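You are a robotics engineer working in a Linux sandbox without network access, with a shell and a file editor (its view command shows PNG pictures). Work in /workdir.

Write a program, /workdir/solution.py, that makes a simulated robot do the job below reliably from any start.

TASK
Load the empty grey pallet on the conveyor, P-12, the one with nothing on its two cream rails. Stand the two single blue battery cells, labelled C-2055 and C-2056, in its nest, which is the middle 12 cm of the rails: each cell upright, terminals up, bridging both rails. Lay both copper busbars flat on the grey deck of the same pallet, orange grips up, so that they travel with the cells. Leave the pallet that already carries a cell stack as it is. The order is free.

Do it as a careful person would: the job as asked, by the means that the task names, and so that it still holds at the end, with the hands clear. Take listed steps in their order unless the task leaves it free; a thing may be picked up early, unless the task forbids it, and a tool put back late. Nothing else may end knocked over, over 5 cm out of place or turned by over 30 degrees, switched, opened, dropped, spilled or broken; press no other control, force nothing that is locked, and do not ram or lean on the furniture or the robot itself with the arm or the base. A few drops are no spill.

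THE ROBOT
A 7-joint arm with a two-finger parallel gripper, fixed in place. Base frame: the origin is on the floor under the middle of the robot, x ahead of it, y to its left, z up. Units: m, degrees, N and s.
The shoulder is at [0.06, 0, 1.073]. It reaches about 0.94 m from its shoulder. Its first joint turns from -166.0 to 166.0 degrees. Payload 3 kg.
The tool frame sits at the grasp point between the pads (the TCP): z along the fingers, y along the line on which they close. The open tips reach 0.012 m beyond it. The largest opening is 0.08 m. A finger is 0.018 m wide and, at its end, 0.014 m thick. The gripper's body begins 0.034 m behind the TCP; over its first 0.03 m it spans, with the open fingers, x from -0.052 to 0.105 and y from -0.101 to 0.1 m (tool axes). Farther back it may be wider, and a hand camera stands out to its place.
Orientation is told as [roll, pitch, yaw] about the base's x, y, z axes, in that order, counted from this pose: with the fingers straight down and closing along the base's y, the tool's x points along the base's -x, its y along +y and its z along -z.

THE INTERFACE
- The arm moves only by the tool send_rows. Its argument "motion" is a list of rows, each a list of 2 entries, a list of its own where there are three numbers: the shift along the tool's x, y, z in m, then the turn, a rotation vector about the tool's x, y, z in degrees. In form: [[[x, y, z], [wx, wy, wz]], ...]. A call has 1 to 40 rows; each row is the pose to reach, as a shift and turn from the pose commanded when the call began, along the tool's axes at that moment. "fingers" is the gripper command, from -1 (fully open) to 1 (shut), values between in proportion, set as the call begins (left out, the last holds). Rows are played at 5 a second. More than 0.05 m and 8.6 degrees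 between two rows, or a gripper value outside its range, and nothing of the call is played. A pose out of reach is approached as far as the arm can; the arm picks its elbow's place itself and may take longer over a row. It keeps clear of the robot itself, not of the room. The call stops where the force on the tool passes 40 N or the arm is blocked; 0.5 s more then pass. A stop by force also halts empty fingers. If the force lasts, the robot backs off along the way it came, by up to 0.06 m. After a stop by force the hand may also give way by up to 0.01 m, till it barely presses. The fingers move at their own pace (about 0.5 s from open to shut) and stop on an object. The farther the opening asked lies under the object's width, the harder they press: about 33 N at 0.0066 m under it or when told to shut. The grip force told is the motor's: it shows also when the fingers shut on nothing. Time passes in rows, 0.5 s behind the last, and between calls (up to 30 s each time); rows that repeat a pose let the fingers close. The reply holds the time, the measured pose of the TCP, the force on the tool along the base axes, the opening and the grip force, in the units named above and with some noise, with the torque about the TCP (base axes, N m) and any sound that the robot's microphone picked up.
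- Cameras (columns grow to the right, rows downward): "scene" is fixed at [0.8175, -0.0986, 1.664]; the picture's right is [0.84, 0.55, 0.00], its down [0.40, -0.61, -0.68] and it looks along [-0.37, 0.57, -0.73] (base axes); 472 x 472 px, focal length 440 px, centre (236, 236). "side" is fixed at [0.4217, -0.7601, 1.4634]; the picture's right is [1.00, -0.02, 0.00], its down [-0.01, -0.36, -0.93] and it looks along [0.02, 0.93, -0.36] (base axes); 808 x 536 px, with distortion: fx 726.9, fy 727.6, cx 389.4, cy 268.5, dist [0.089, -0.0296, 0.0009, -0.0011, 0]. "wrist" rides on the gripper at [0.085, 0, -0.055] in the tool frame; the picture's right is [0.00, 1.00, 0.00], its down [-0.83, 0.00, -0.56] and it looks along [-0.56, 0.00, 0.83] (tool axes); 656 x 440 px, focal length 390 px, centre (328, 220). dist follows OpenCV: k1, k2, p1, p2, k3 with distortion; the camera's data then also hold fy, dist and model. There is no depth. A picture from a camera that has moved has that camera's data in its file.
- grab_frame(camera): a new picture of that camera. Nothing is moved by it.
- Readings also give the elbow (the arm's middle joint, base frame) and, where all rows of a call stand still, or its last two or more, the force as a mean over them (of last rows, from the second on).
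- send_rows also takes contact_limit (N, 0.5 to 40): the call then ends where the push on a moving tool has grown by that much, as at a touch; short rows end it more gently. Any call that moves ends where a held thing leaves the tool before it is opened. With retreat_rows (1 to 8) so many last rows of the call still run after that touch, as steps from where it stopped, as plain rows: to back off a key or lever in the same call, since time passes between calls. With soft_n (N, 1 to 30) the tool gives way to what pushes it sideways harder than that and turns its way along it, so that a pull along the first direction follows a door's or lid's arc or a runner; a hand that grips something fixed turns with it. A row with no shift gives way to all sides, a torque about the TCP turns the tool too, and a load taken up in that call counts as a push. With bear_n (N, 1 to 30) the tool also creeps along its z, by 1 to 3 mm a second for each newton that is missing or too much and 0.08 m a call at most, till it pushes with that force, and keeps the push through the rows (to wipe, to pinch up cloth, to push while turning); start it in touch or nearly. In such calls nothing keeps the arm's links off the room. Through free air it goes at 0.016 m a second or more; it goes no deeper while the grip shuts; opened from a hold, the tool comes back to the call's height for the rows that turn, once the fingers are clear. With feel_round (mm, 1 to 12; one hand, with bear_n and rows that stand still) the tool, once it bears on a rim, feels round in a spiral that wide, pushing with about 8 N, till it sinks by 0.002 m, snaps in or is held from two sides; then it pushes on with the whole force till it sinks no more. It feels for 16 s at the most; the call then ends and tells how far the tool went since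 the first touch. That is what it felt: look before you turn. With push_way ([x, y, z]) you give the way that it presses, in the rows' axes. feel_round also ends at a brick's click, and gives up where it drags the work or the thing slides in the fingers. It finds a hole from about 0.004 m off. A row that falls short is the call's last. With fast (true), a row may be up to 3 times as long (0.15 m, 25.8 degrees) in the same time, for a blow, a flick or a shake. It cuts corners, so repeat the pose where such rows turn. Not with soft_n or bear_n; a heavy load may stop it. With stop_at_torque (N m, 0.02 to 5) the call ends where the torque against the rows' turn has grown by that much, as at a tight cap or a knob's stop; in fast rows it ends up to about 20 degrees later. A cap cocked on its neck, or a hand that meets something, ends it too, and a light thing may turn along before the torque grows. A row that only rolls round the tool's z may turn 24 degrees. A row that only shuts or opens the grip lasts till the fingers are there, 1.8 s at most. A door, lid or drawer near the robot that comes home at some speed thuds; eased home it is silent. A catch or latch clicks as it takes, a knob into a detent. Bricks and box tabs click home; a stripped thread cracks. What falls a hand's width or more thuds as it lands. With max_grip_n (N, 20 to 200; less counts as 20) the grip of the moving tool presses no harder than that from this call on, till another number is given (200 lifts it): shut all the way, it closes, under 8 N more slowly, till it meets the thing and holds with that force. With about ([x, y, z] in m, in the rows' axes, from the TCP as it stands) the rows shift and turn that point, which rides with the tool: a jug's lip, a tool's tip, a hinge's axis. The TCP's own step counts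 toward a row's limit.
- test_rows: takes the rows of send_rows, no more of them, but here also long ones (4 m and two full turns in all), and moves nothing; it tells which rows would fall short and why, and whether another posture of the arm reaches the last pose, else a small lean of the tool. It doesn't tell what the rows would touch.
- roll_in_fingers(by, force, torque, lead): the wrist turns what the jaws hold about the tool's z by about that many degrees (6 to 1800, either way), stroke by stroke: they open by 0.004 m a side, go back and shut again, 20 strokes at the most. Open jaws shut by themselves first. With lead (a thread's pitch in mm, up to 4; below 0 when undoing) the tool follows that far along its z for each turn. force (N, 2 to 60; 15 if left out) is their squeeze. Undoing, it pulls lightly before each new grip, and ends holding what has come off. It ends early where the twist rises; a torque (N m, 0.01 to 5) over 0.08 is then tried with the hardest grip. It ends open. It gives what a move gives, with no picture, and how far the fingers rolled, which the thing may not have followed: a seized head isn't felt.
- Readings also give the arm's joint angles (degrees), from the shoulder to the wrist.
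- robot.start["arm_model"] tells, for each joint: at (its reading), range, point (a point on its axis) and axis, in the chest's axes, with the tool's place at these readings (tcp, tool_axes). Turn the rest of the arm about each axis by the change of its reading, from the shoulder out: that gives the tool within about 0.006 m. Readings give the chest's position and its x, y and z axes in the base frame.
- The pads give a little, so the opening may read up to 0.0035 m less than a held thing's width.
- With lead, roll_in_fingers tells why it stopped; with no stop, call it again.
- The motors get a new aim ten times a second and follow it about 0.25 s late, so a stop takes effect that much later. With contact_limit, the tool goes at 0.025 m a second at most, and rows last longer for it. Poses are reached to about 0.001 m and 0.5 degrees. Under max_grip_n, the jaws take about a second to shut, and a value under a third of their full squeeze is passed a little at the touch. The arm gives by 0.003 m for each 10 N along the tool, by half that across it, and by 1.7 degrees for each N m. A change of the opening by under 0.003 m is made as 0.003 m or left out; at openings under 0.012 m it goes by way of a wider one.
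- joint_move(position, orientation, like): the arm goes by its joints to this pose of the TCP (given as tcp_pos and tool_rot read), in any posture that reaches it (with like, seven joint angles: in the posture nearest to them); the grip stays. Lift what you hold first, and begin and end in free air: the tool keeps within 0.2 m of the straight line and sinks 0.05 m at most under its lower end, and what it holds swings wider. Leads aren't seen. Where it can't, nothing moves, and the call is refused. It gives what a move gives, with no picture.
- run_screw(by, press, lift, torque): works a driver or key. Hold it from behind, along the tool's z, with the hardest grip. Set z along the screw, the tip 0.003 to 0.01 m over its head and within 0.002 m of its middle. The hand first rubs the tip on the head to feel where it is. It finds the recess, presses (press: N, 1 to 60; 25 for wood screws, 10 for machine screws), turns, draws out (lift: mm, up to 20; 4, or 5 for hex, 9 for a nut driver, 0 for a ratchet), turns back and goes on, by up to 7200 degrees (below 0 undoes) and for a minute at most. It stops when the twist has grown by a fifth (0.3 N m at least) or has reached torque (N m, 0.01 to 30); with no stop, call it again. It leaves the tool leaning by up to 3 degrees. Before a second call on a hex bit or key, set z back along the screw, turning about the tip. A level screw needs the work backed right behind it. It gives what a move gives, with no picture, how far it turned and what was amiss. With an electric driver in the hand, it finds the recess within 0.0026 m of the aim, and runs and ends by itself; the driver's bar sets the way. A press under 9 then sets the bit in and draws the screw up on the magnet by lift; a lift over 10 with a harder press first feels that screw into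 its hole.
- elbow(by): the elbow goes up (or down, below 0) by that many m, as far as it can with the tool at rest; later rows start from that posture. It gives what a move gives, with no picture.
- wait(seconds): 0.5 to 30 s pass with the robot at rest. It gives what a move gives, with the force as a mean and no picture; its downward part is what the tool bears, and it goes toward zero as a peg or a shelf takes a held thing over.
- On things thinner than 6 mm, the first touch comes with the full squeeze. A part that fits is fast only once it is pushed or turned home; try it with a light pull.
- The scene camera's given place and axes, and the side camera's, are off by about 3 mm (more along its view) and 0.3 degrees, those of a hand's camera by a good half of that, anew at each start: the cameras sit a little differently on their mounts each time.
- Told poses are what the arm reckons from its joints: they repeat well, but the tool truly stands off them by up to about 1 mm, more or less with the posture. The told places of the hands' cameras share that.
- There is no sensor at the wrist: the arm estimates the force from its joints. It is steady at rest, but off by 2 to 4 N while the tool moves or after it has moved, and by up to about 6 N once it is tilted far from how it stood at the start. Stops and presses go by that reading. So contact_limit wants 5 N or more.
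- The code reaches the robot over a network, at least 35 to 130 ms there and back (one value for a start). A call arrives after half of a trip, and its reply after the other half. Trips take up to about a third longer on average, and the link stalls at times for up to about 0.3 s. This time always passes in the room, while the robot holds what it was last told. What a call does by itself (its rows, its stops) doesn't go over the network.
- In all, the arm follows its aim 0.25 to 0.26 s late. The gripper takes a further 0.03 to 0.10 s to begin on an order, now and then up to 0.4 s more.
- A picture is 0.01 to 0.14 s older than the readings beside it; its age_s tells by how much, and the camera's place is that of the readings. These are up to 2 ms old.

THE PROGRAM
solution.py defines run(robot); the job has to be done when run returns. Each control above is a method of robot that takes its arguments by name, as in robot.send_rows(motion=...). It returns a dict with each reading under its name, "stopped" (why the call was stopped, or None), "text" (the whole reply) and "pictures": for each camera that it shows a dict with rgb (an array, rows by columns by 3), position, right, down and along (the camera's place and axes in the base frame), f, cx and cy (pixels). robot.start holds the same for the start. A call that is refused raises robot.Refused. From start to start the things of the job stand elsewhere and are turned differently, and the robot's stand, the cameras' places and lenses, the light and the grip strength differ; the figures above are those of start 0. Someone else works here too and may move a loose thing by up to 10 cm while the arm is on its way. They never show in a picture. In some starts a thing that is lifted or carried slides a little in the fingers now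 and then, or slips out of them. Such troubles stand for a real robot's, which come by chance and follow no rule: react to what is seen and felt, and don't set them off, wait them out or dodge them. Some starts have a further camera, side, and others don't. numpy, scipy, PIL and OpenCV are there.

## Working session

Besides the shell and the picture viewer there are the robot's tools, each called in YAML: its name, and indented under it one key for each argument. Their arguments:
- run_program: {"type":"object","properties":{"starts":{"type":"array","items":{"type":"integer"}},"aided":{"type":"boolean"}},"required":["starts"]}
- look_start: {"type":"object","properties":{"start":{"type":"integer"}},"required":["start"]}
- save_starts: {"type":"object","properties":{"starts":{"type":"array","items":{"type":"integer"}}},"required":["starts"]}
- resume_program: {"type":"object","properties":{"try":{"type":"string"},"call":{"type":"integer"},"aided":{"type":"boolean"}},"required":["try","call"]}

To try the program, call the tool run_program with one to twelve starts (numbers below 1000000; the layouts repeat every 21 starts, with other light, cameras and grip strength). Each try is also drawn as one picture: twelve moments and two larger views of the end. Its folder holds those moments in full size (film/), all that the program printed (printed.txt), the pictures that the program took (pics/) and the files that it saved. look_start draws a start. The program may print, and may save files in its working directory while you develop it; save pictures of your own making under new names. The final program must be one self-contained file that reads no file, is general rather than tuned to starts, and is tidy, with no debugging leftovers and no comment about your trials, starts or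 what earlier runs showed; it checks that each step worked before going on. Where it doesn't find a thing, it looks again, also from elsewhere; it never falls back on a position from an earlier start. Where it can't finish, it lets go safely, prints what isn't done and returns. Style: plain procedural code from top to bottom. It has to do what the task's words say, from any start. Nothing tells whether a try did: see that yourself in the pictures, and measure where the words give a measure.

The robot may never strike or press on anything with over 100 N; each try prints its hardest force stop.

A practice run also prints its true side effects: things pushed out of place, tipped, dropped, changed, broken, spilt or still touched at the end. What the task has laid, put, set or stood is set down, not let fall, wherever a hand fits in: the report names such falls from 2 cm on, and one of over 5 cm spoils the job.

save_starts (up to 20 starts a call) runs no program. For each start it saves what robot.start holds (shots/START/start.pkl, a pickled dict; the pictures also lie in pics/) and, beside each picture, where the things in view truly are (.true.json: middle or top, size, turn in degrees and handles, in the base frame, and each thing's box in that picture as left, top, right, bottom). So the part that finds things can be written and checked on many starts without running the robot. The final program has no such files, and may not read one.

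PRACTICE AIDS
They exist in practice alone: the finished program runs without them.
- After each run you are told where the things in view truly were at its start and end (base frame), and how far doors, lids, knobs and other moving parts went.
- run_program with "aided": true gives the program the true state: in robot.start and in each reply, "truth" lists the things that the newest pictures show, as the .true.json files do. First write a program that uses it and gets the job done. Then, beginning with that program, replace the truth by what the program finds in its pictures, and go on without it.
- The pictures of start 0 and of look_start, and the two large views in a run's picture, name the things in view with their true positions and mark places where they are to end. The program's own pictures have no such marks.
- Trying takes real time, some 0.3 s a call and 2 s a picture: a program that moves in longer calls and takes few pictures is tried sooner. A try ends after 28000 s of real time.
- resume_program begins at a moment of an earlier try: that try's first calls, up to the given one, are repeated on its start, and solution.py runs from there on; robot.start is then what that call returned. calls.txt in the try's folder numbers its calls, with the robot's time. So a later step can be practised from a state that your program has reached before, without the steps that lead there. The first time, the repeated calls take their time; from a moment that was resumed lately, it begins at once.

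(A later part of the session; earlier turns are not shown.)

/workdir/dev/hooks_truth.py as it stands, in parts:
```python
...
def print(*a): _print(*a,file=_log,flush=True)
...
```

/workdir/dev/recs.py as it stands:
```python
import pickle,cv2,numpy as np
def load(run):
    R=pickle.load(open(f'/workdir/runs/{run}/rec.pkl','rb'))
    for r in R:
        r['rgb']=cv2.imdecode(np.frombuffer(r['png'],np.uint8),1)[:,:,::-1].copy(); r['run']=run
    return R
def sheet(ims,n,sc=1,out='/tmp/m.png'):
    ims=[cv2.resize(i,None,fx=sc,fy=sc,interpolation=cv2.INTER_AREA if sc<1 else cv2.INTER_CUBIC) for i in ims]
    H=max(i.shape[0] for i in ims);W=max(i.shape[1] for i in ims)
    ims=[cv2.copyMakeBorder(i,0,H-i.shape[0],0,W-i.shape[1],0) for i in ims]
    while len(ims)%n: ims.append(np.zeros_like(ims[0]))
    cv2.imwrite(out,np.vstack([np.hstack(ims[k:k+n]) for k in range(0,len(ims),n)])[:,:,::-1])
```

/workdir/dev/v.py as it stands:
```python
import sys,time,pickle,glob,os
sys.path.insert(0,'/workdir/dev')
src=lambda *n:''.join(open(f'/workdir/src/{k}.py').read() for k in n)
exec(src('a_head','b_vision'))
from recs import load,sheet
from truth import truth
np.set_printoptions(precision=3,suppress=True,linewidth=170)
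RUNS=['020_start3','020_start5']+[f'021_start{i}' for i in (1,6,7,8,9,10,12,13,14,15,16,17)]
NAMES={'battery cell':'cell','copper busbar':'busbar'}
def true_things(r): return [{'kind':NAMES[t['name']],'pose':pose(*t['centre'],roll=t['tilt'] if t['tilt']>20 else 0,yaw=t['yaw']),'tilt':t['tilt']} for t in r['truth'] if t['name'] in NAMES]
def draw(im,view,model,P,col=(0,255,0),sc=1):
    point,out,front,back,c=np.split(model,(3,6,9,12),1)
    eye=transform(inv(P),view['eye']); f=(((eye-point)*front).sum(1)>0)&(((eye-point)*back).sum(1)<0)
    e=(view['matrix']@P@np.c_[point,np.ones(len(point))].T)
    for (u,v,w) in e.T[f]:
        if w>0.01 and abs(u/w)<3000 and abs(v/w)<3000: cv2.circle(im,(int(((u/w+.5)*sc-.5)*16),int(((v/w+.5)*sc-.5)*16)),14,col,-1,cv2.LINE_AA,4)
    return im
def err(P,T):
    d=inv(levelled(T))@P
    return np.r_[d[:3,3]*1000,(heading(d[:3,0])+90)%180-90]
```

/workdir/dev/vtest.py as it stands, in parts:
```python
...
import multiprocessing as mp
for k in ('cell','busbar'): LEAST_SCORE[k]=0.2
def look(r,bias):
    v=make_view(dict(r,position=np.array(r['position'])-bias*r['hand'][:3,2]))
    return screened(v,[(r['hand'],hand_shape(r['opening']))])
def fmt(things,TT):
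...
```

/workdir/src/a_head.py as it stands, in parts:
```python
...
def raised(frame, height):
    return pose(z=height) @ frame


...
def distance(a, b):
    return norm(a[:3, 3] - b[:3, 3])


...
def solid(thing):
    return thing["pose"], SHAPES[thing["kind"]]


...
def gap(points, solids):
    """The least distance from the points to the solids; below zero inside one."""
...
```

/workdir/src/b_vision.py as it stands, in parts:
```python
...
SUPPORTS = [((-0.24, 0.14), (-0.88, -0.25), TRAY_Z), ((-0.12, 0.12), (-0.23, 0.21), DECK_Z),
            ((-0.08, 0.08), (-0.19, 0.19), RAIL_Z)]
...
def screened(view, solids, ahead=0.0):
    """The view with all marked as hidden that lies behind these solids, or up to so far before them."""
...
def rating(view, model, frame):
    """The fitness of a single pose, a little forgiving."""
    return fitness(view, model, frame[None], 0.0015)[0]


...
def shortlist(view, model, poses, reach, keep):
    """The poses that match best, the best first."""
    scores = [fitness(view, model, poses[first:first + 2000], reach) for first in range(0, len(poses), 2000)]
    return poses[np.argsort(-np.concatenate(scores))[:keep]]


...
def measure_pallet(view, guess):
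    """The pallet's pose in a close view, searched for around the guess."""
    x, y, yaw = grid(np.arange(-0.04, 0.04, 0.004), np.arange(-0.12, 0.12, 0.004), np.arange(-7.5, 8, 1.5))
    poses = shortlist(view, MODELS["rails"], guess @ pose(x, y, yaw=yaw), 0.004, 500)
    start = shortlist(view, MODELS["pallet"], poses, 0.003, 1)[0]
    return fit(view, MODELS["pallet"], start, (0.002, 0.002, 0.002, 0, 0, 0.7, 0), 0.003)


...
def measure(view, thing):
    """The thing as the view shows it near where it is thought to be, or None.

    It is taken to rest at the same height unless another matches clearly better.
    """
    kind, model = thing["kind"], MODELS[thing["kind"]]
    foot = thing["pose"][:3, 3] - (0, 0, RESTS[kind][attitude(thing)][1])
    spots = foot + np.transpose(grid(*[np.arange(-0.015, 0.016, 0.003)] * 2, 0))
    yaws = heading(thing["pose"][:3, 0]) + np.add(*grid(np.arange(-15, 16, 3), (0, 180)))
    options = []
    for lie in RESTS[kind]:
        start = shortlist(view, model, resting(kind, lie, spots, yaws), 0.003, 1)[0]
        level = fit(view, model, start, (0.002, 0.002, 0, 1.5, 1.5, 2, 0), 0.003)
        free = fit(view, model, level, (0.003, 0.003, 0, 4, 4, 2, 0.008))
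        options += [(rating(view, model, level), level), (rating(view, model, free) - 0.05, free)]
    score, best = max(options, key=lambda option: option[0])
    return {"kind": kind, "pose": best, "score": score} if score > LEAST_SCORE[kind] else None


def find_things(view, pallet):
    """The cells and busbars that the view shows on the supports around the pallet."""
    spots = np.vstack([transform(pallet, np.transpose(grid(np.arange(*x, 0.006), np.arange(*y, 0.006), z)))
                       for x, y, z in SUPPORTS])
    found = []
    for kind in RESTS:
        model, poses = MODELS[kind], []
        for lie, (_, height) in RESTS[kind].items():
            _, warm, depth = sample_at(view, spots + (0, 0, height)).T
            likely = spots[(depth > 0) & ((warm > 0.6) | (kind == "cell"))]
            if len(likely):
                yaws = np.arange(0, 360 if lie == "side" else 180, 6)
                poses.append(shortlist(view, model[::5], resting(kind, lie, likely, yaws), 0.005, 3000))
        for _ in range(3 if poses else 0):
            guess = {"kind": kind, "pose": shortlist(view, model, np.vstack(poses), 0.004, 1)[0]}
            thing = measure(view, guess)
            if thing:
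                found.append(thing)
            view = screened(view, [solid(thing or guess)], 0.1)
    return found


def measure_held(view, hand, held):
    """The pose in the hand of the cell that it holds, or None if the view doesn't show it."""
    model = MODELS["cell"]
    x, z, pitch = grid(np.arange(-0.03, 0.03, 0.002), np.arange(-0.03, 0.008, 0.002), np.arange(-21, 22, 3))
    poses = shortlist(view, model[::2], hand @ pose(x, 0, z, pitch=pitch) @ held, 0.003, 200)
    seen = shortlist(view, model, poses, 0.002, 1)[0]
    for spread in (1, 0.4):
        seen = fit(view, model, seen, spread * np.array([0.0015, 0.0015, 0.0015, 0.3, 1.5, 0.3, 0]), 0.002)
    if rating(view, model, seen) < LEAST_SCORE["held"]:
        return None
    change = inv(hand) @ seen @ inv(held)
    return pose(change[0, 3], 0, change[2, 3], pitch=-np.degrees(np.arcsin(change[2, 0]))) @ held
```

View /tmp/m.png

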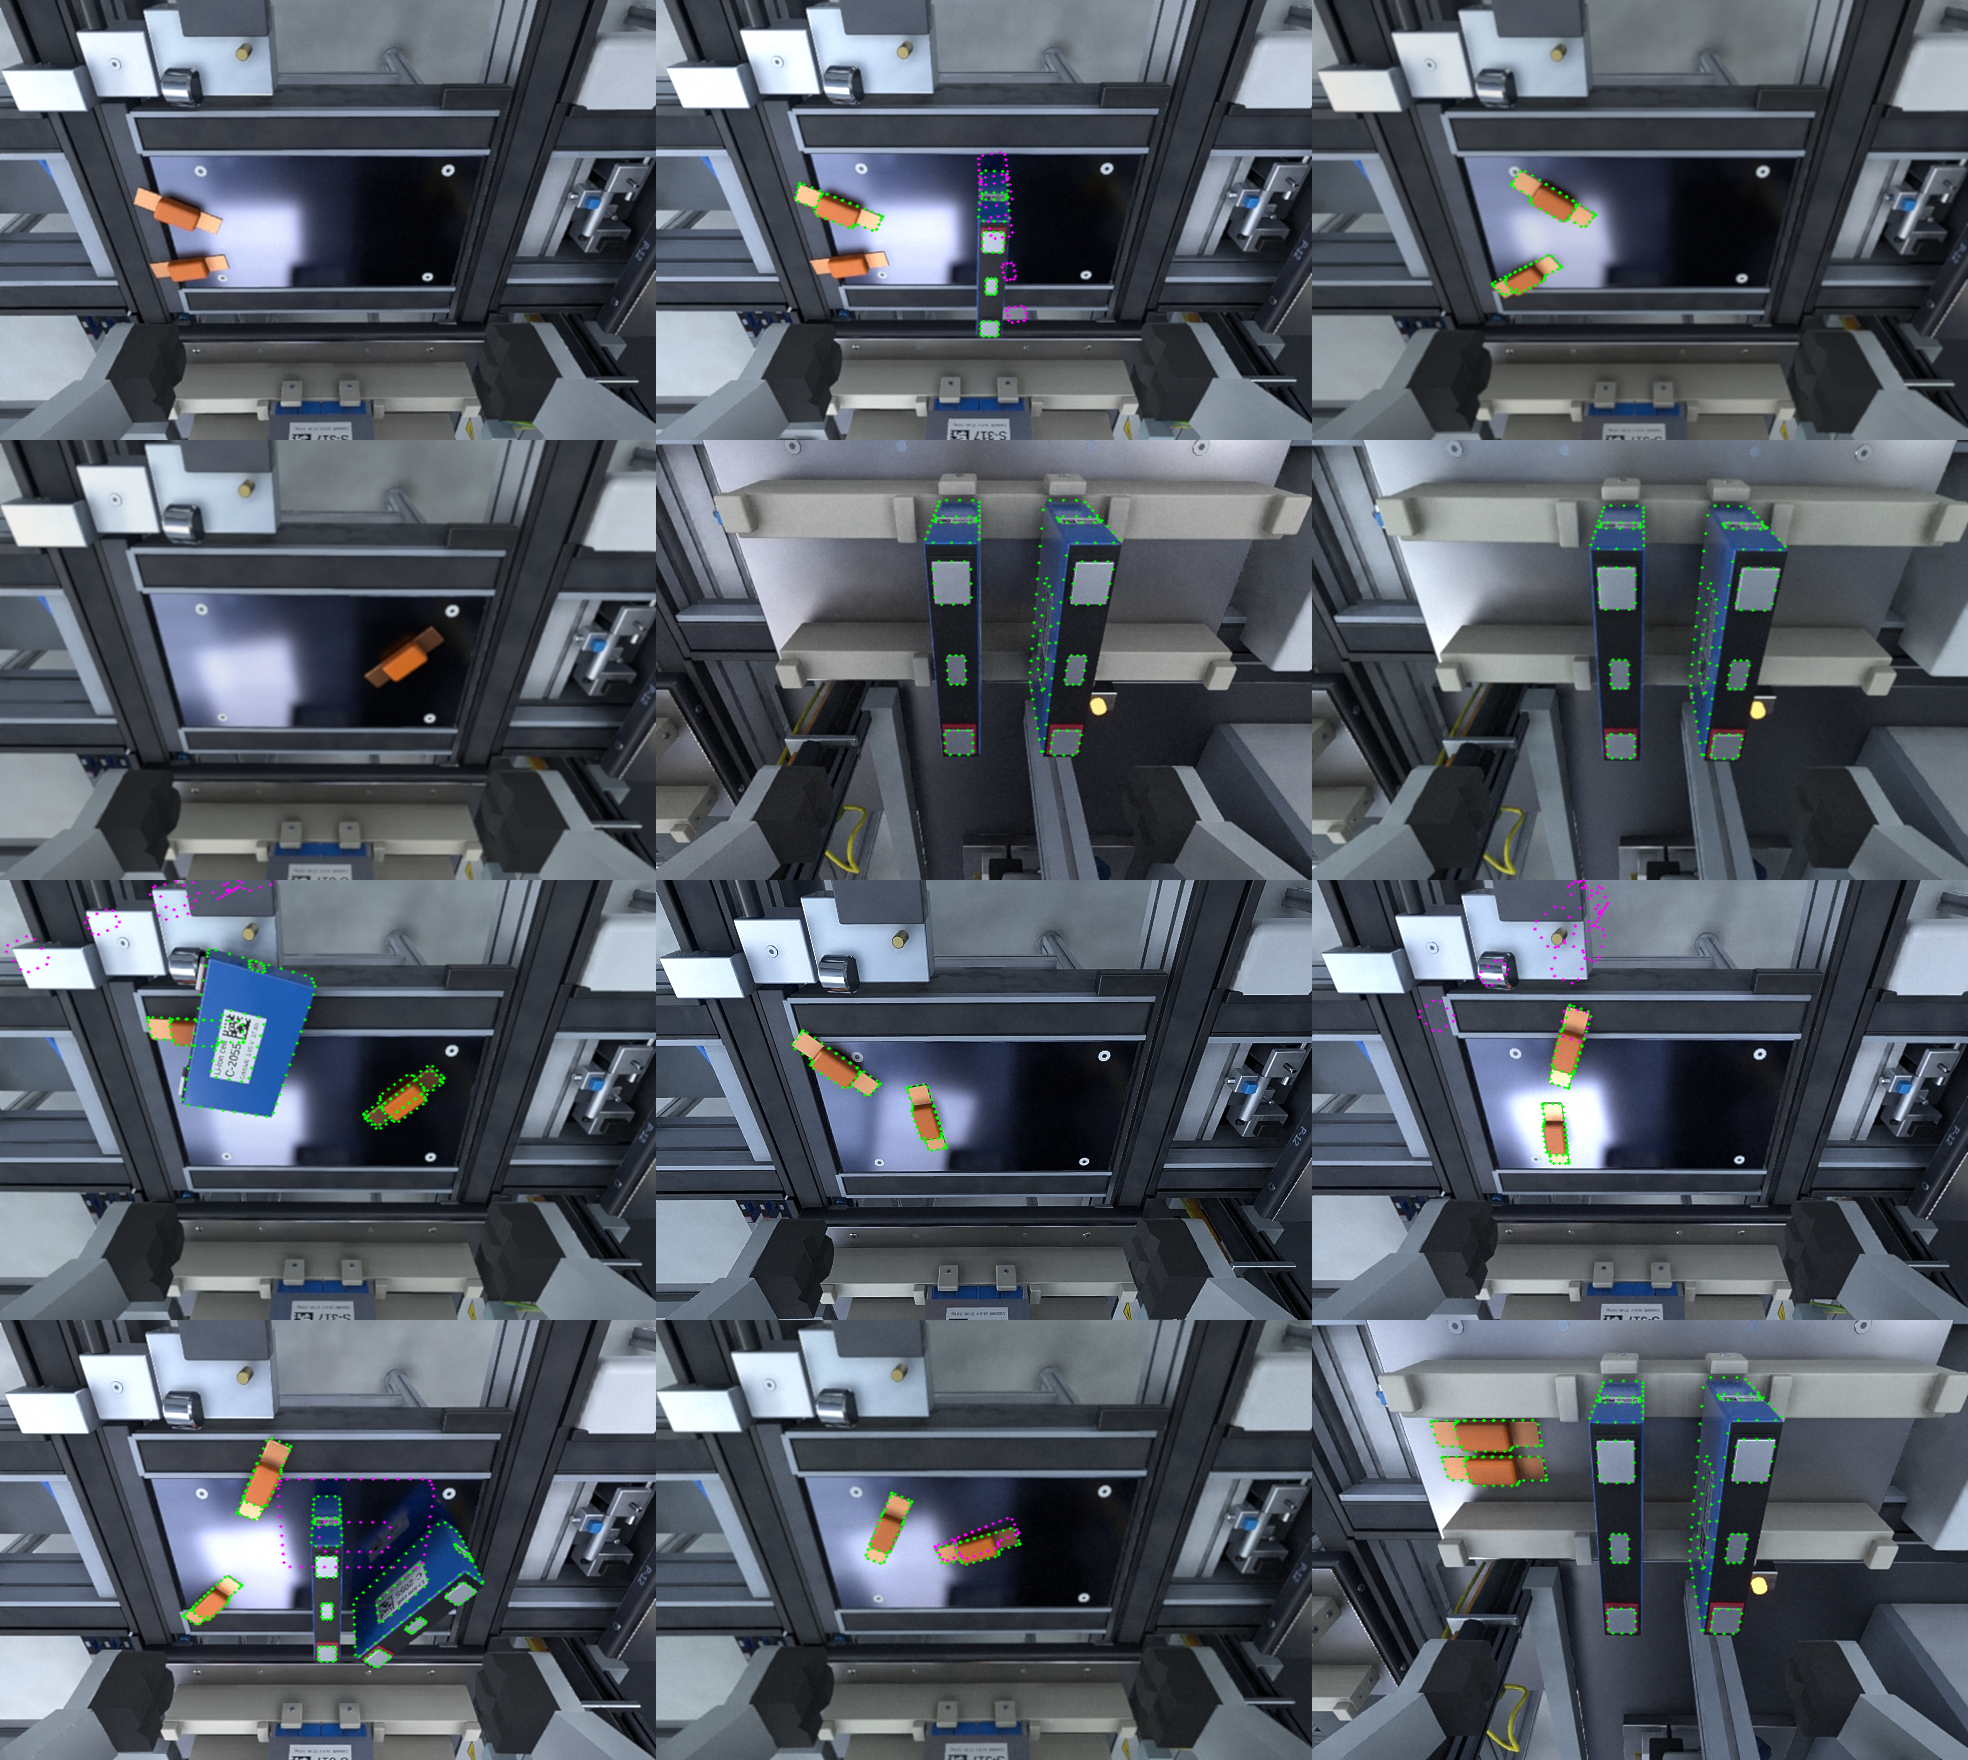

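```bash
cd /workdir && python - <<'E'
s=open('src/b_vision.py').read()
s=s.replace('''        for _ in range(3 if poses else 0):
            guess = {"kind": kind, "pose": shortlist(view, model, np.vstack(poses), 0.004, 1)[0]}
            thing = measure(view, guess)
            if thing:
                found.append(thing)
            view = screened(view, [solid(thing or guess)], 0.004)
'''.replace('0.004)\n','0.1)\n'),'''        unexplained = screened(view, [solid(thing) for thing in found])
        for _ in range(3 if poses else 0):
            guess = {"kind": kind, "pose": shortlist(unexplained, model, np.vstack(poses), 0.004, 1)[0]}
            thing = measure(unexplained, guess)
            unexplained = screened(unexplained, [solid(thing or guess)], 0.1)
            found += [thing] if thing else []
''')
s=s.replace('''    It is taken to rest at the same height unless another matches clearly better.
''','''    It is taken to rest on the nearest support unless another height matches clearly better.
''')
s=s.replace('''    spots = foot + np''','''    support = min((z for _, _, z in SUPPORTS), key=lambda z: abs(z - foot[2]))
    foot = view["eye"] + (foot - view["eye"]) * (support - view["eye"][2]) / (foot[2] - view["eye"][2])
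    spots = foot + np''')
s=s.replace('''def measure_held(''','''def distinct(things):
    """The two best seen things of each kind, none of them counted twice."""
    kept = []
    for thing in sorted(things, key=lambda thing: -thing["score"]):
        alike = [other for other in kept if other["kind"] == thing["kind"]]
        if len(alike) < 2 and gap(thing["pose"][None, :3, 3], [solid(other) for other in alike]) > 0.005:
            kept.append(thing)
    return kept


def measure_held(''')
open('src/b_vision.py','w').write(s)
E
grep -n "unexplained" src/b_vision.py | head -3; export OMP_NUM_THREADS=1 OPENBLAS_NUM_THREADS=1; sed -i "s/LEAST_SCORE\[k\]=0.2/LEAST_SCORE[k]=0.3/" dev/vtest.py; time python dev/vtest.py s | tr '\n' '|' | sed 's/|\([0-9]\)/\n\1/g; s/  */ /g'
```

```text
222:        unexplained = screened(view, [solid(thing) for thing in found])
224:            guess = {"kind": kind, "pose": shortlist(unexplained, model, np.vstack(poses), 0.004, 1)[0]}
225:            thing = measure(unexplained, guess)
020_start3 pallet [0.2 0.4 0. 0. ] bias -1.1| 0 | 1 (b0.45) | 2 C0.74 C0.64 B0.75 B0.68 | 7 C0.52 | 8 (c0.39) (b0.40) | 9 C0.62 B0.75 B0.68 | 14 C0.81 C0.38 (b0.46) | 15 C0.69 (b0.45) | 16 B0.68 B0.75 | 21 C0.81 (c0.30) C0.40 B0.70 | 22 C0.69 B0.73 (b0.43) | 23 B0.75 | 28 C0.80 C0.40 B0.65 B0.61 | 29 C0.69 B0.70 B0.64 (b0.41) 
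020_start5 pallet [ 1.7 0.7 0. -0.2] bias 3.8| 0 | 1 (b0.42) | 2 C0.62![ 1 -7 1 0] 4/0 C0.49 B0.78 B0.77 | 7 C0.43 | 8 (c0.38) (b0.52) | 9 C0.73 B0.77 B0.78 | 14 C0.55 (c0.30) C0.35 | 15 C0.72 (b0.44) | 16 B0.78 B0.76 | 21 C0.55 C0.37 B0.78 | 22 C0.69 B0.76 (b0.44) | 23 B0.76 | 28 C0.80 C0.68 B0.78 B0.69 | 29 C0.69 B0.74 B0.72 (b0.44) 
021_start1 pallet [ 1.7 1.9 0. -0.2] bias 0.9| 0 | 1 C0.56 C0.50 B0.81 B0.75 | 6 C0.66 | 7 C0.55 B0.80 B0.76 | 12 C0.78 C0.57 | 13 B0.80 B0.74 | 18 C0.77 C0.57 B0.77 (b0.46) | 19 B0.80 | 24 C0.75 C0.56 B0.77 | 25 B0.61 (b0.46) | 30 C0.77 C0.57 B0.71 B0.69 
021_start6 pallet [-0.6 0.3 0. 0.2] bias -1.4| 0 | 1 C0.62 C0.55 B0.62 B0.57 | 6 C0.66 | 7 C0.57 B0.66 B0.61 | 12 C0.76 C0.57 | 13 B0.64 B0.58 | 18 C0.75 C0.57 B0.70 | 19 B0.57 | 24 C0.75 C0.57 B0.70 | 25 B0.66 (b0.41) | 30 C0.57 C0.74 B0.69 B0.63 
021_start7 pallet [-2.3 -1.7 0. -0.1] bias 2.5| 0 | 1 C0.59 C0.66 (c0.31) B0.68![ 7 3 11 0] 8/2 B0.65 | 4 | 5 C0.66 C0.59 (c0.30) (b0.71) B0.66 MISS['b']| 10 C0.64 | 11 C0.67 (c0.36) B0.66 (b0.60) MISS['b']| 16 C0.75 C0.56 | 17 (b0.69) B0.67 MISS['b']| 22 C0.75 C0.56 B0.77 | 23 B0.67 | 25 C0.75 C0.56 B0.76 | 26 B0.75 | 31 C0.76 C0.56 B0.74 B0.69 
021_start8 pallet [ 1.1 -0.6 0. -0. ] bias -0.6| 0 | 1 C0.59 C0.51 B0.78 B0.60![ 0 4 -1 -3] 0/6 (b0.47) | 6 C0.52 | 7 C0.53 B0.78 B0.60![ 0 5 -1 -3] 0/6 (b0.45) | 10 C0.52 | 11 C0.55 B0.78 B0.60![ 0 4 -1 -2] 1/6 (b0.46) | 16 C0.73 C0.42 | 17 B0.78 B0.59![-1 4 -1 -3] 0/6 (b0.46) | 22 C0.72 C0.39 B0.77 | 23 B0.78 | 28 C0.72 C0.43 B0.71 B0.67 
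021_start9 pallet [ 0.1 -1.1 0. 0.1] bias -0.2| 0 | 1 C0.64 C0.50 B0.72 B0.70 | 6 C0.60 | 7 C0.63 B0.71 B0.69 | 12 C0.73 C0.55 | 13 B0.73 B0.70 | 18 C0.73 C0.53 B0.76 | 19 B0.73 | 24 C0.74 C0.53 B0.76 | 25 B0.65![1 2 0 2] 4/0 (b0.44) | 30 C0.73 C0.53 B0.76 B0.75 
021_start10 pallet [-1.4 -0.1 0. -0.2] bias -1.9| 0 | 1 C0.59 C0.61 (b0.69) B0.60 MISS['b']| 6 C0.63 | 7 C0.65 B0.68 B0.59 | 12 C0.73 C0.53 | 13 (b0.68) B0.53 MISS['b']| 16 C0.74 C0.55 | 17 (b0.68) B0.57 MISS['b']| 22 C0.74 C0.54 B0.76 | 23 B0.57 | 28 C0.74 C0.54 B0.69 B0.66 
021_start12 pallet [-1.9 0.5 0. -0.1] bias 3.7| 0 | 1 C0.50 C0.46 B0.72 B0.64 | 6 C0.58 | 7 C0.55 B0.72 B0.64 | 12 C0.68 C0.49 | 13 B0.72 B0.63 | 15 C0.68 C0.49 | 16 B0.69 B0.63 | 21 C0.69 C0.50 B0.74 | 22 B0.64 | 27 C0.69 C0.50 B0.74 | 28 (b0.56) B0.41![ 7 11 0 7] 0/0 | 33 C0.69 C0.50 B0.71 B0.71 
021_start13 pallet [1. 1.7 0. 0. ] bias 2.4| 0 | 1 C0.55 C0.68 B0.72 B0.81 | 6 C0.69 | 7 C0.64 B0.75 B0.81 (b0.39) | 12 C0.58 C0.75 | 13 B0.74 B0.81 | 18 C0.57 C0.74 B0.76 | 19 B0.81 | 22 C0.75 C0.57 B0.76 | 23 B0.63 
021_start14 pallet [-3. 0.5 0. -0.2] bias 1.6| 0 | 1 C0.63![-1 -5 -1 1] 3/5 C0.57 B0.73 B0.74 (b0.40) | 6 C0.61 | 7 C0.62![-1 -5 -1 1] 3/5 B0.73 B0.74 (b0.38) | 9 C0.61 | 10 C0.62![-1 -5 -1 2] 2/5 B0.73 B0.74 (b0.38) | 15 C0.73 C0.41 | 16 B0.73 B0.75 | 21 C0.72 C0.41 B0.75 | 22 B0.75 | 27 C0.72 C0.53 B0.68 B0.65 
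021_start15 pallet [-2.9 -0.3 0. 0.1] bias -0.2| 0 | 1 C0.59 C0.55 B0.78 B0.67 | 4 | 5 C0.65 C0.59 B0.68 B0.55 | 10 C0.62 | 11 C0.64 B0.68 B0.55 | 15 C0.61 | 16 C0.64 B0.67 B0.56 | 21 C0.61 | 22 C0.64 B0.60 B0.55 (b0.50) | 27 C0.61 B0.76 | 28 C0.64 B0.56 
021_start16 pallet [-0.2 -1.5 0. 0.2] bias -0.4| 0 | 1 C0.70 C0.54 B0.80 B0.70 | 6 C0.65 | 7 C0.69 B0.80 B0.69 | 12 C0.56 C0.75 | 13 B0.79 B0.70![-5 -1 -2 0] 0/0 | 18 C0.55 (c0.33) B0.78 MISS['c']| 19 B0.69![-5 -1 -2 0] 0/0 | 24 C0.75 C0.56 B0.77 | 25 B0.59 (b0.43) | 30 C0.55 C0.74 B0.77 B0.70 
021_start17 pallet [ 1.1 -0.9 0. 0.2] bias 1.1| 0 | 1 C0.72 C0.54 B0.74 B0.75 (b0.42) | 6 C0.65 | 7 C0.72 B0.74 B0.75 (b0.37) | 12 C0.75 C0.55 | 13 B0.75 B0.75 | 18 C0.74 C0.55 B0.76 | 19 B0.76 | 24 C0.75 C0.56 B0.75 B0.71 |
real	4m22.385s
user	8m1.646s
sys	0m3.493s
```

```bash
cd /workdir && export OMP_NUM_THREADS=1 OPENBLAS_NUM_THREADS=1; python dev/vtest.py a | tr '\n' '|' | sed 's/|\([0-9]\)/\n\1/g; s/  */ /g'; echo;  python dev/vtest.py h | tr '\n' '|' | sed 's/|\([0-9]\)/\n\1/g; s/  */ /g; s/\([0-9]\.[0-9]\)[0-9][0-9]/\1/g'
```

```text
020_start3 pallet [0.2 0.4 0. 0. ] bias -1.1| 3 C0.65 [-1.2 -1.8 1.1 0. ]| 10 C0.70 [-2.2 -0.6 0.5 0.1]| 17 B0.76 [-1.9 4.2 -1. -1.1]| 24 B0.80![-2 5 -1 0] 0/1 [-1.6 4.6 -1. 0. ]
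020_start5 pallet [ 1.7 0.7 0. -0.2] bias 3.8| 3 C0.71 [-0.9 -2.5 0.5 0.2]| 10 C0.65 [ 0.6 3.2 0.5 -0. ]| 17 B0.83 [ 3.1 -1.4 -1. 0.5]| 24 B0.81 [-0.5 0.7 -1. 0.3]
021_start1 pallet [ 1.7 1.9 0. -0.2] bias 0.9| 2 C0.71 [ 2.3 1.2 -1.5 -0.5]| 8 C0.72 [-2.3 -2.1 -1.5 0.1]| 14 B0.80 [ 2.3 -2. -1. -0.5]| 20 B0.75![-5 1 7 0] 164/0 [-4.6 1.4 6.7 0.1]| 26 B0.83 [ 0.2 -2.3 0. -0.6]
021_start6 pallet [-0.6 0.3 0. 0.2] bias -1.4| 2 C0.71 [ 1.7 0.6 -1.5 0.2]| 8 C0.70 [ 0.3 -0.5 0.5 0.6]| 14 B0.60 [-1. 0.5 -1. 0.8]| 20 B0.62 [ 0.2 -0.5 0. 0.9]| 26 B0.78 [-0. -0.9 0. 0.3]
021_start7 pallet [-2.3 -1.7 0. -0.1] bias 2.5| 2 C0.70 [-0.7 -2.2 0.5 -0.5]| 6 C0.70 [-0.7 -2.3 0.5 0.3]| 12 C0.70 [-2.2 -2.3 0.5 -0.1]| 18 B0.82 [ 0.9 1.7 -2. -0.5]| 24 B0.73![8 3 7 0] 167/2 [8.4 2.7 7.2 0. ]| 27 B0.75 [-0.7 2.1 0. -1. ]
021_start8 pallet [ 1.1 -0.6 0. -0. ] bias -0.6| 2 C0.68 [ 4.1 -2.2 -1.5 -0.1]| 8 C0.70 [ 2.7 -1.4 -1.5 0.2]| 12 C0.70 [ 3.1 -0.7 -1.5 -0.3]| 18 B0.76![ 0 3 -1 -1] 0/6 [ 0.2 3. -1. -0.7]| 24 B0.81 [-1. -0.5 -2. 0.2]
021_start9 pallet [ 0.1 -1.1 0. 0.1] bias -0.2| 2 C0.68 [ 0.1 1.3 -1.5 -0.1]| 8 C0.70 [-0.4 1.4 0.5 -0.3]| 14 B0.76 [ 0.2 -0.8 -1. 1. ]| 20 B0.72 [ 0.2 0.5 -1. 0.8]| 26 B0.81 [-0.8 1.2 0. 0.3]
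021_start10 pallet [-1.4 -0.1 0. -0.2] bias -1.9| 2 C0.71 [ 1. -0.5 0.5 -0.2]| 8 C0.69 [-0.1 0.6 -0.5 0.2]| 14 B0.82 [-1. -3. -2. 0.1]| 18 B0.82 [-1. -2.3 -2. -0.7]| 24 B0.83 [ 0.9 1.5 0. -0.9]
021_start12 pallet [-1.9 0.5 0. -0.1] bias 3.7| 2 C0.71 [-0.4 -1.1 -1.5 0.5]| 8 C0.71 [-0.3 -0.4 -1.5 0.5]| 14 B0.77 [-0.3 -1. 0. 0.6]| 17 B0.79 [-0.5 -1.9 0. 0.4]| 23 B0.79 [ 0.4 -1.1 -1. 0.4]| 29 B0.70 [-0.3 2.2 0. -0. ]
021_start13 pallet [1. 1.7 0. 0. ] bias 2.4| 2 C0.70 [ 2.1 0.6 -1.5 0.2]| 8 C0.70 [-1.7 -0.9 0.5 0.3]| 14 B0.73 [ 0.6 -0.8 -1. 0.1]| 20 B0.81 [ 1.3 0.5 0. -0.5]
021_start14 pallet [-3. 0.5 0. -0.2] bias 1.6| 2 C0.68 [-0.8 1.4 -1.5 -0.1]| 8 C0.71 [-2.3 -3. -0.5 -0.3]| 11 C0.71 [-2.5 -3.1 -0.5 -0.3]| 17 B0.75 [ 1.1 3.5 2.3 -0.3]| 23 B0.70 [0.8 0.9 0. 0.8]
021_start15 pallet [-2.9 -0.3 0. 0.1] bias -0.2| 2 C0.70 [ 0.3 -0.1 -1.5 -0.2]| 6 C0.71 [-0.7 -0.5 -1.5 -0.1]| 12 B0.83 [-2.1 3. -1. -0.3]| 17 B0.83 [-2.3 2.8 -1. -0.6]| 23 B0.73 [-0.4 -2.3 0. 0.6]
021_start16 pallet [-0.2 -1.5 0. 0.2] bias -0.4| 2 C0.70 [ 0.4 -0.7 -1.5 0.5]| 8 C0.70 [ 3.6 -1.8 -1.5 0.2]| 14 B0.82 [-0.3 -1.7 -1. 0.8]| 20 B0.72![1 0 4 1] 6/0 [0.9 0.1 4.2 0.9]| 26 B0.85 [-0.2 2.2 0. -0.5]
021_start17 pallet [ 1.1 -0.9 0. 0.2] bias 1.1| 2 C0.68 [-2.8 0.2 -1.5 0.5]| 8 C0.67 [1.3 1.8 0.5 0.5]| 14 B0.76 [ 0.6 -1.4 0. 0.5]| 20 B0.81 [-0.8 -1.5 0. 0.5]|
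020_start3 pallet [0.2 0.4 0. 0. ] bias -1.1| 4 0.30 [1.6 0.2] [-0.3 -6. ] 8.5/1 0.2| 5 0.18 [1.6 0.9] [ 1. -3.1] 6.0/1 0.2| 6 0.40 [0.8 0.9] [ -8.1 -20. ] 18.1/1 0.2| 11 0.48 [-0.1 -1.0] [ 1.5 -0. ] 0.0/0 0.2| 12 0.43 [-0.1 -0.3] [1.3 0. ] -0.1/0 0.2| 13 0.51 [ 0.2 -0.9] [1.3 0.5] -0.2/0 0.2
020_start5 pallet [ 1.7 0.7 0. -0.2] bias 3.8| 4 0.27 [ 0.8 -2.4 ] [4.7 2.5] -5.5/0 0.2| 5 0.29 [ 0.9 -2.8] [4.7 2. ] -5.5/1 0.2| 6 0.52 [ 0.5 -2.6] [ 2.7 -2.1] -0.7/0 0.3| 11 0.32 [0.0 1.1] [ 0.5 -5.6] -1.5/0 0.2| 12 0.42 [ 0.2 -0.0] [ 7.8 -19.5] 14.0/0 0.3| 13 0.51 [0.0 0.4] [1.6 0.6] -0.3/0 0.3
021_start1 pallet [ 1.7 1.9 0. -0.2] bias 0.9| 3 0.31 [0.0 0.0] [6.3 9. ] 10.9/1 0.2| 4 0.31 [-0.6 -0.3] [6.3 8.8] 10.9/1 0.2| 5 0.49 [ 0.0 -0.9] [ 1.3 -0.5] 1.2/1 0.2| 9 0.51 [-0.19 -0.4] [ 0.7 -1.6] -0.7/1 0.2| 10 0.37 [-0.82 -0.7] [ 0.7 -1.8] -0.9/1 0.2| 11 0.40 [-0.9 -0.94 ] [ 0.3 -0.8] -1.4/1 0.2
021_start6 pallet [-0.6 0.3 0. 0.2] bias -1.4| 3 0.57 [0.0 0.3] [ 0.6 -0.1] -1.3/1 0.4| 4 0.36 [ 0.7 -0.25 ] [9. 4.4] 6.3/1 0.2| 5 0.40 [-0.0 -0.3] [8.6 5.9] 7.5/1 0.2| 9 0.57 [-0.0 0.5] [-0.3 -0.2] 0.6/0 0.2| 10 0.56 [-0.1 0.01 ] [-0.2 -0.4] 0.5/0 0.2| 11 0.38 [-0.0 -0.0] [6.3 5.6] -7.6/1 0.2
021_start7 pallet [-2.3 -1.7 0. -0.1] bias 2.5| 3 0.25 [0.5 0.6] [-0.9 0.1] -0.2/0 0.3| 7 0.20 [ 0.0 -0.2] [-0.8 0.3] -0.0/0 0.2| 8 0.36 [0.2 0.2] [ 7.3 -11.7] 17.5/0 0.2| 9 0.42 [-0.2 0.0] [ 8.2 -26.6] 17.2/0 0.2| 13 0.30 [ 0.3 -0.2] [-1.5 -0.2] -0.5/0 0.2| 14 0.38 [ 0.6 -0.3] [-0.8 -7.2] -2.0/0 0.2| 15 0.31 [ 1.6 -0.1] [6.4 6.1] 8.0/0 0.2
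021_start8 pallet [ 1.1 -0.6 0. -0. ] bias -0.6| 3 0.54 [ 0.1 -0.5] [ 2.2 -0.4] -1.2/1 0.3| 4 0.51 [-0.1 -0.5] [ 2.1 -0.2] -1.2/1 0.2| 5 0.54 [-0.6 0.14 ] [ 1.6 -0.5] -1.6/2 0.3| 9 0.54 [-0.6 -0.1] [ 1.7 -0.9] -1.1/1 0.2| 13 0.54 [-0.2 -0.1] [ 1.7 -1.1] -1.1/1 0.3| 14 0.53 [ 0.5 -0.1] [ 2.1 -0.7] -1.1/1 0.2| 15 0.52 [-0.0 -0.6] [ 2. -1.1] -0.4/0 0.3
021_start9 pallet [ 0.1 -1.1 0. 0.1] bias -0.2| 3 0.42 [ 0.4 -0.0] [-3. -1.3] 1.4/1 0.2| 4 0.55 [ 0.3 -0.4] [-0.7 -0.6] -0.2/1 0.3| 5 0.34 [-0.2 -0.6] [6.1 5.4] -7.8/1 0.2| 9 0.37 [0.2 0.7] [-0.4 -7.1] 7.3/0 0.2| 10 0.47 [-0.08 0.4] [0.3 0.4] 0.5/0 0.2| 11 0.37 [0.44 0.2] [7.1 8.4] -7.6/0 0.2
021_start10 pallet [-1.4 -0.1 0. -0.2] bias -1.9| 3 0.48 [-0.3 0.2] [ 0.4 -0.5] 0.1/0 0.2| 4 0.47 [ 0.16 -0.4] [ 0.3 -0.5] -0.1/0 0.2| 5 0.44 [-0.3 -0.4] [5.5 5.8] 8.0/0 0.3| 9 0.50 [-0.6 0.2] [-0.9 -0.5] -0.7/3 0.2| 10 0.55 [-0.3 0.3] [-0.7 -0.2] -0.2/1 0.3| 11 0.42 [-0.37 -0.0] [6. 5.9] 8.4/0 0.2
021_start12 pallet [-1.9 0.5 0. -0.1] bias 3.7| 3 0.49 [-0.0 -0.3] [-1.4 -1. ] 0.5/1 0.2| 4 0.35 [ 0.5 -1.3] [3.6 4.6] 7.3/1 0.2| 5 0.37 [-0.1 -0.2] [3.6 1.2] 4.7/1 0.2| 9 0.48 [ 0.2 -0.2] [-0.4 -1. ] -1.2/1 0.2| 10 0.47 [ 0.1 -0.3] [-0.8 -1. ] -1.2/1 0.3| 11 0.39 [ 0.4 -0.1] [5.2 8.2] 9.3/1 0.2
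021_start13 pallet [1. 1.7 0. 0. ] bias 2.4| 3 0.44 [-1.1 -0.2] [-0.1 -0.4] 0.9/1 0.2| 4 0.47 [-0.48 0.1] [-0.1 -0.3] 0.7/1 0.2| 5 0.38 [-0.7 -0.6] [6.5 5.9] 9.0/1 0.3| 9 0.52 [-0.5 0.2] [0.6 0.8] 0.2/0 0.2| 10 0.54 [-0.1 0.5] [0.7 0.4] 0.2/0 0.3| 11 0.49 [0.0 0.8] [0.7 0.8] -0.0/0 0.2
021_start14 pallet [-3. 0.5 0. -0.2] bias 1.6| 3 0.34 [0.63 0.4] [-2.1 0.1] -1.1/1 0.2| 4 0.38 [0.9 0.0] [-1.9 0.4] -1.1/1 0.2| 5 0.45 [ 0.9 -0.6] [ 8.7 -25.5] 17.0/1 0.2| 12 0.51 [ 0.7 -0.7] [-2.4 0. ] -0.5/5 0.2| 13 0.49 [ 0.4 -0.3] [-2.5 -0.3] -0.6/5 0.3| 14 0.43 [0.8 0.2] [-1.8 0.1] 0.4/0 0.2
021_start15 pallet [-2.9 -0.3 0. 0.1] bias -0.2| 3 0.41 [-0.13 -0.0] [3.7 5. ] -7.4/1 0.2| 7 0.61 [-0.1 -0.0] [-1.8 -0.4] 0.6/1 0.2| 8 0.50 [ 0.0 -0.4] [-1.7 -0.2] 0.6/1 0.2| 9 0.45 [-0.1 -0.2] [-2.3 -0. ] 0.2/0 0.2
021_start16 pallet [-0.2 -1.5 0. 0.2] bias -0.4| 3 0.53 [-0.57 -0.2] [-1. -1.] 0.6/1 0.2| 4 0.49 [-0.5 -0.06 ] [-1.2 -1. ] 0.6/1 0.2| 5 0.34 [-1.0 0.1] [4.8 5.4] 7.9/1 0.2| 9 0.57 [-0.6 0.4] [1. 0.4] 0.7/2 0.2| 10 0.45 [ 0.0 -0.1] [1.3 0.8] 1.0/1 0.3| 11 0.38 [-0.0 -0.0] [5.4 5.9] 7.9/1 0.2
021_start17 pallet [ 1.1 -0.9 0. 0.2] bias 1.1| 3 0.47 [ 0.7 -0.0] [ 2.2 -0.6] -1.0/1 0.3| 4 0.47 [ 0.6 -0.7] [ 1.9 -0.6] -1.1/1 0.3| 5 0.45 [1.2 0.2] [ 2.1 -0.6] -0.9/1 0.2| 9 0.43 [0.2 0.7] [ 13.1 -30.5] 17.9/1 0.2| 10 0.24 [ 0.2 -0.4] [-14.2 -9.9] -22.0/5 0.2| 11 0.47 [ 0.0 -0.8] [ 1.2 -0.6] 0.1/1 0.2|
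```

```bash
cd /workdir && cat > /tmp/b.py <<'E'
import sys; sys.argv=['x']; __name__='x'
exec(open('/workdir/dev/vtest.py').read())
ims=[]
def crop(r,v,things,F,n):
    e=v['matrix']@F[:,3]; u,w=e[:2]/e[2]; h=int(n*390/e[2]); sc=230/h
    im=cv2.resize(r['rgb'],None,fx=sc,fy=sc,interpolation=cv2.INTER_CUBIC)
    for t in things: draw(im,v,MODELS[t['kind']],t['pose'],sc=sc)
    im=cv2.copyMakeBorder(im,400,400,400,400,0); x,y=int(u*sc)+400,int(w*sc)+400
    return im[y-230:y+230,x-230:x+230]
for run,k,kind in (('021_start8',16,'cell'),('021_start14',15,'cell'),('021_start16',18,'cell'),('020_start5',14,'cell'),('021_start1',20,'busbar'),('021_start7',24,'busbar'),('021_start7',5,'busbar'),('021_start10',13,'busbar'),('021_start12',28,'busbar'),('021_start16',20,'busbar'),('021_start8',18,'busbar'),('021_start13',23,'busbar')):
    R=load(run); r=R[k]; P=measure_pallet(look(R[0],0),R[0]['pallet']); bias=P[2,3]; P=raised(P,-bias)
    v=look(r,bias); TT=[t for t in true_things(r) if t['kind']==kind]
    F=[t for t in find_things(v,P) if t['kind']==kind]
    G=[fit(v,MODELS[kind],T['pose'],(0.002,0.002,0,1.5,1.5,2,0),0.003) for T in TT]
    print(run,k,fmt(F,TT)[0],[round(rating(v,MODELS[kind],g),2) for g in G],[err(t['pose'],min(G,key=lambda g:distance(g,t['pose']))).round(1) for t in F])
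    w=max(F,key=lambda t:min(distance(t['pose'],g) for g in G))
    ims.append(crop(r,v,F,w['pose'],0.06 if kind=='busbar' else 0.11))
sheet(ims,4,1)
E
python /tmp/b.py
```

```text
021_start8 16  C0.73 C0.41 [np.float64(0.73), np.float64(0.54)] [array([-0.2,  0.1,  0.5, -0. ]), array([-0.6, -0.4,  0.5,  0.4])]
021_start14 15  C0.73 C0.41 [np.float64(0.53), np.float64(0.73)] [array([-0.4,  0.1,  0.5,  0. ]), array([-0.3,  0. ,  0.5, -0. ])]
021_start16 18  C0.55 [np.float64(0.75), np.float64(0.56)] [array([-0.4, -0.2,  0.5,  0.1])]
020_start5 14  C0.55 (c0.30) C0.35 [np.float64(0.55), np.float64(0.53)] [array([-0.2,  0.1,  0.5, -0. ]), array([  3.1, -17.1,   0.5,  16.4]), array([0.3, 0.5, 0.5, 0.2])]
021_start1 20  B0.75![-5  1  7  0] 165/0 [np.float64(0.71), np.float64(0.0)] [array([-7.3,  0.1,  6.9,  0.1])]
021_start7 24  B0.71![9 2 7 0] 166/2 [np.float64(0.0), np.float64(0.68)] [array([ 9.9, -0.5,  7.3, -0.5])]
021_start7 5  (b0.71) B0.66 [np.float64(0.7), np.float64(0.66)] [array([ 7.5,  0.5, 16.3,  0.1]), array([-0.9, -0.3, -1. , -0.1])]
021_start10 13  (b0.68) B0.53 [np.float64(0.68), np.float64(0.53)] [array([-7.5,  0.1, 14.8,  0.6]), array([-0., -0.,  0.,  0.])]
021_start12 28  (b0.56) B0.41![ 7 11  0  7] 0/0 [np.float64(0.0), np.float64(0.55)] [array([ 6.4, 10.2, 15.3,  0.7]), array([ 7.4, 12.2,  0. ,  8.3])]
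021_start16 20  B0.72![4 1 6 1] 166/0 [np.float64(0.0), np.float64(0.71)] [array([6. , 0.2, 5.7, 0.4])]
021_start8 18  B0.76![ 0  3 -1 -1] 0/6 [np.float64(0.77), np.float64(0.0)] [array([-0. ,  0.4, -1. , -0.4])]
021_start13 23  B0.63 [np.float64(0.0), np.float64(0.4)] [array([ 0.5, -0.1,  0.5, -1.6])]
```

View /tmp/m.png

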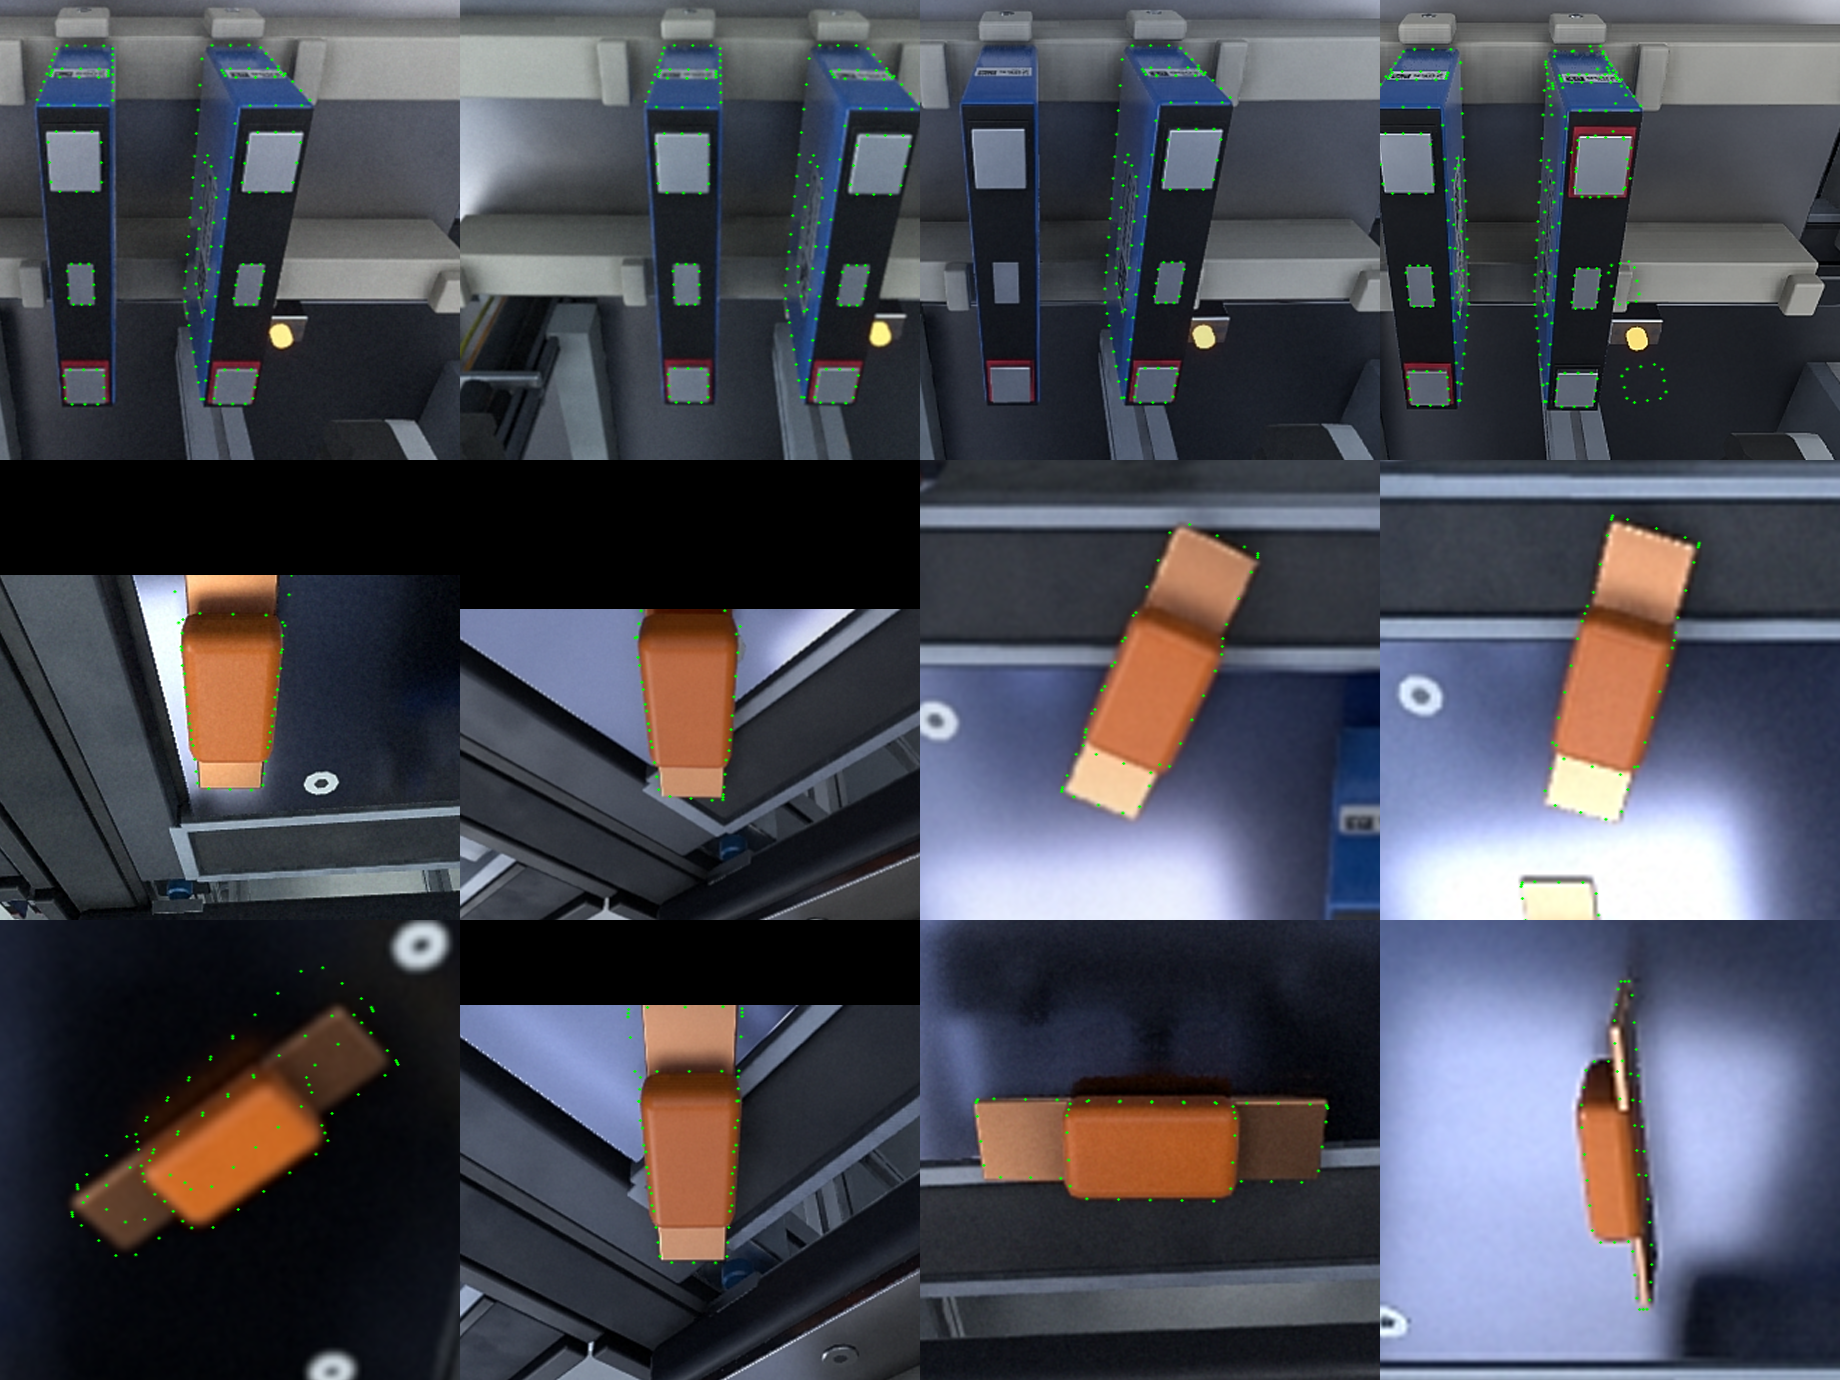

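```bash
cd /workdir && ls runs/018_start0/pics | grep wrist.png | tr '\n' ' '; ls runs/019_start0/pics | grep wrist.png | tr '\n' ' '; cat > /tmp/b.py <<'E'
import glob,cv2,sys; sys.path.insert(0,'dev')
from recs import sheet
F=['runs/007_start0/pics/120_wrist.png','runs/008_start23/pics/077_wrist.png']+sorted(glob.glob('runs/018_start0/pics/*wrist.png'))[-7:]+sorted(glob.glob('runs/019_start0/pics/*wrist.png'))[-3:]
print(F); sheet([cv2.imread(f)[:,:,::-1] for f in F],3,0.9)
E
python /tmp/b.py
```

```text
121_wrist.png 126_wrist.png 130_wrist.png 132_wrist.png 134_wrist.png 137_wrist.png 139_wrist.png 141_wrist.png 143_wrist.png 145_wrist.png 146_wrist.png 151_wrist.png 154_wrist.png 157_wrist.png 159_wrist.png 161_wrist.png 163_wrist.png 165_wrist.png 168_wrist.png 170_wrist.png ['runs/007_start0/pics/120_wrist.png', 'runs/008_start23/pics/077_wrist.png', 'runs/018_start0/pics/132_wrist.png', 'runs/018_start0/pics/134_wrist.png', 'runs/018_start0/pics/137_wrist.png', 'runs/018_start0/pics/139_wrist.png', 'runs/018_start0/pics/141_wrist.png', 'runs/018_start0/pics/143_wrist.png', 'runs/018_start0/pics/145_wrist.png', 'runs/019_start0/pics/165_wrist.png', 'runs/019_start0/pics/168_wrist.png', 'runs/019_start0/pics/170_wrist.png']
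```

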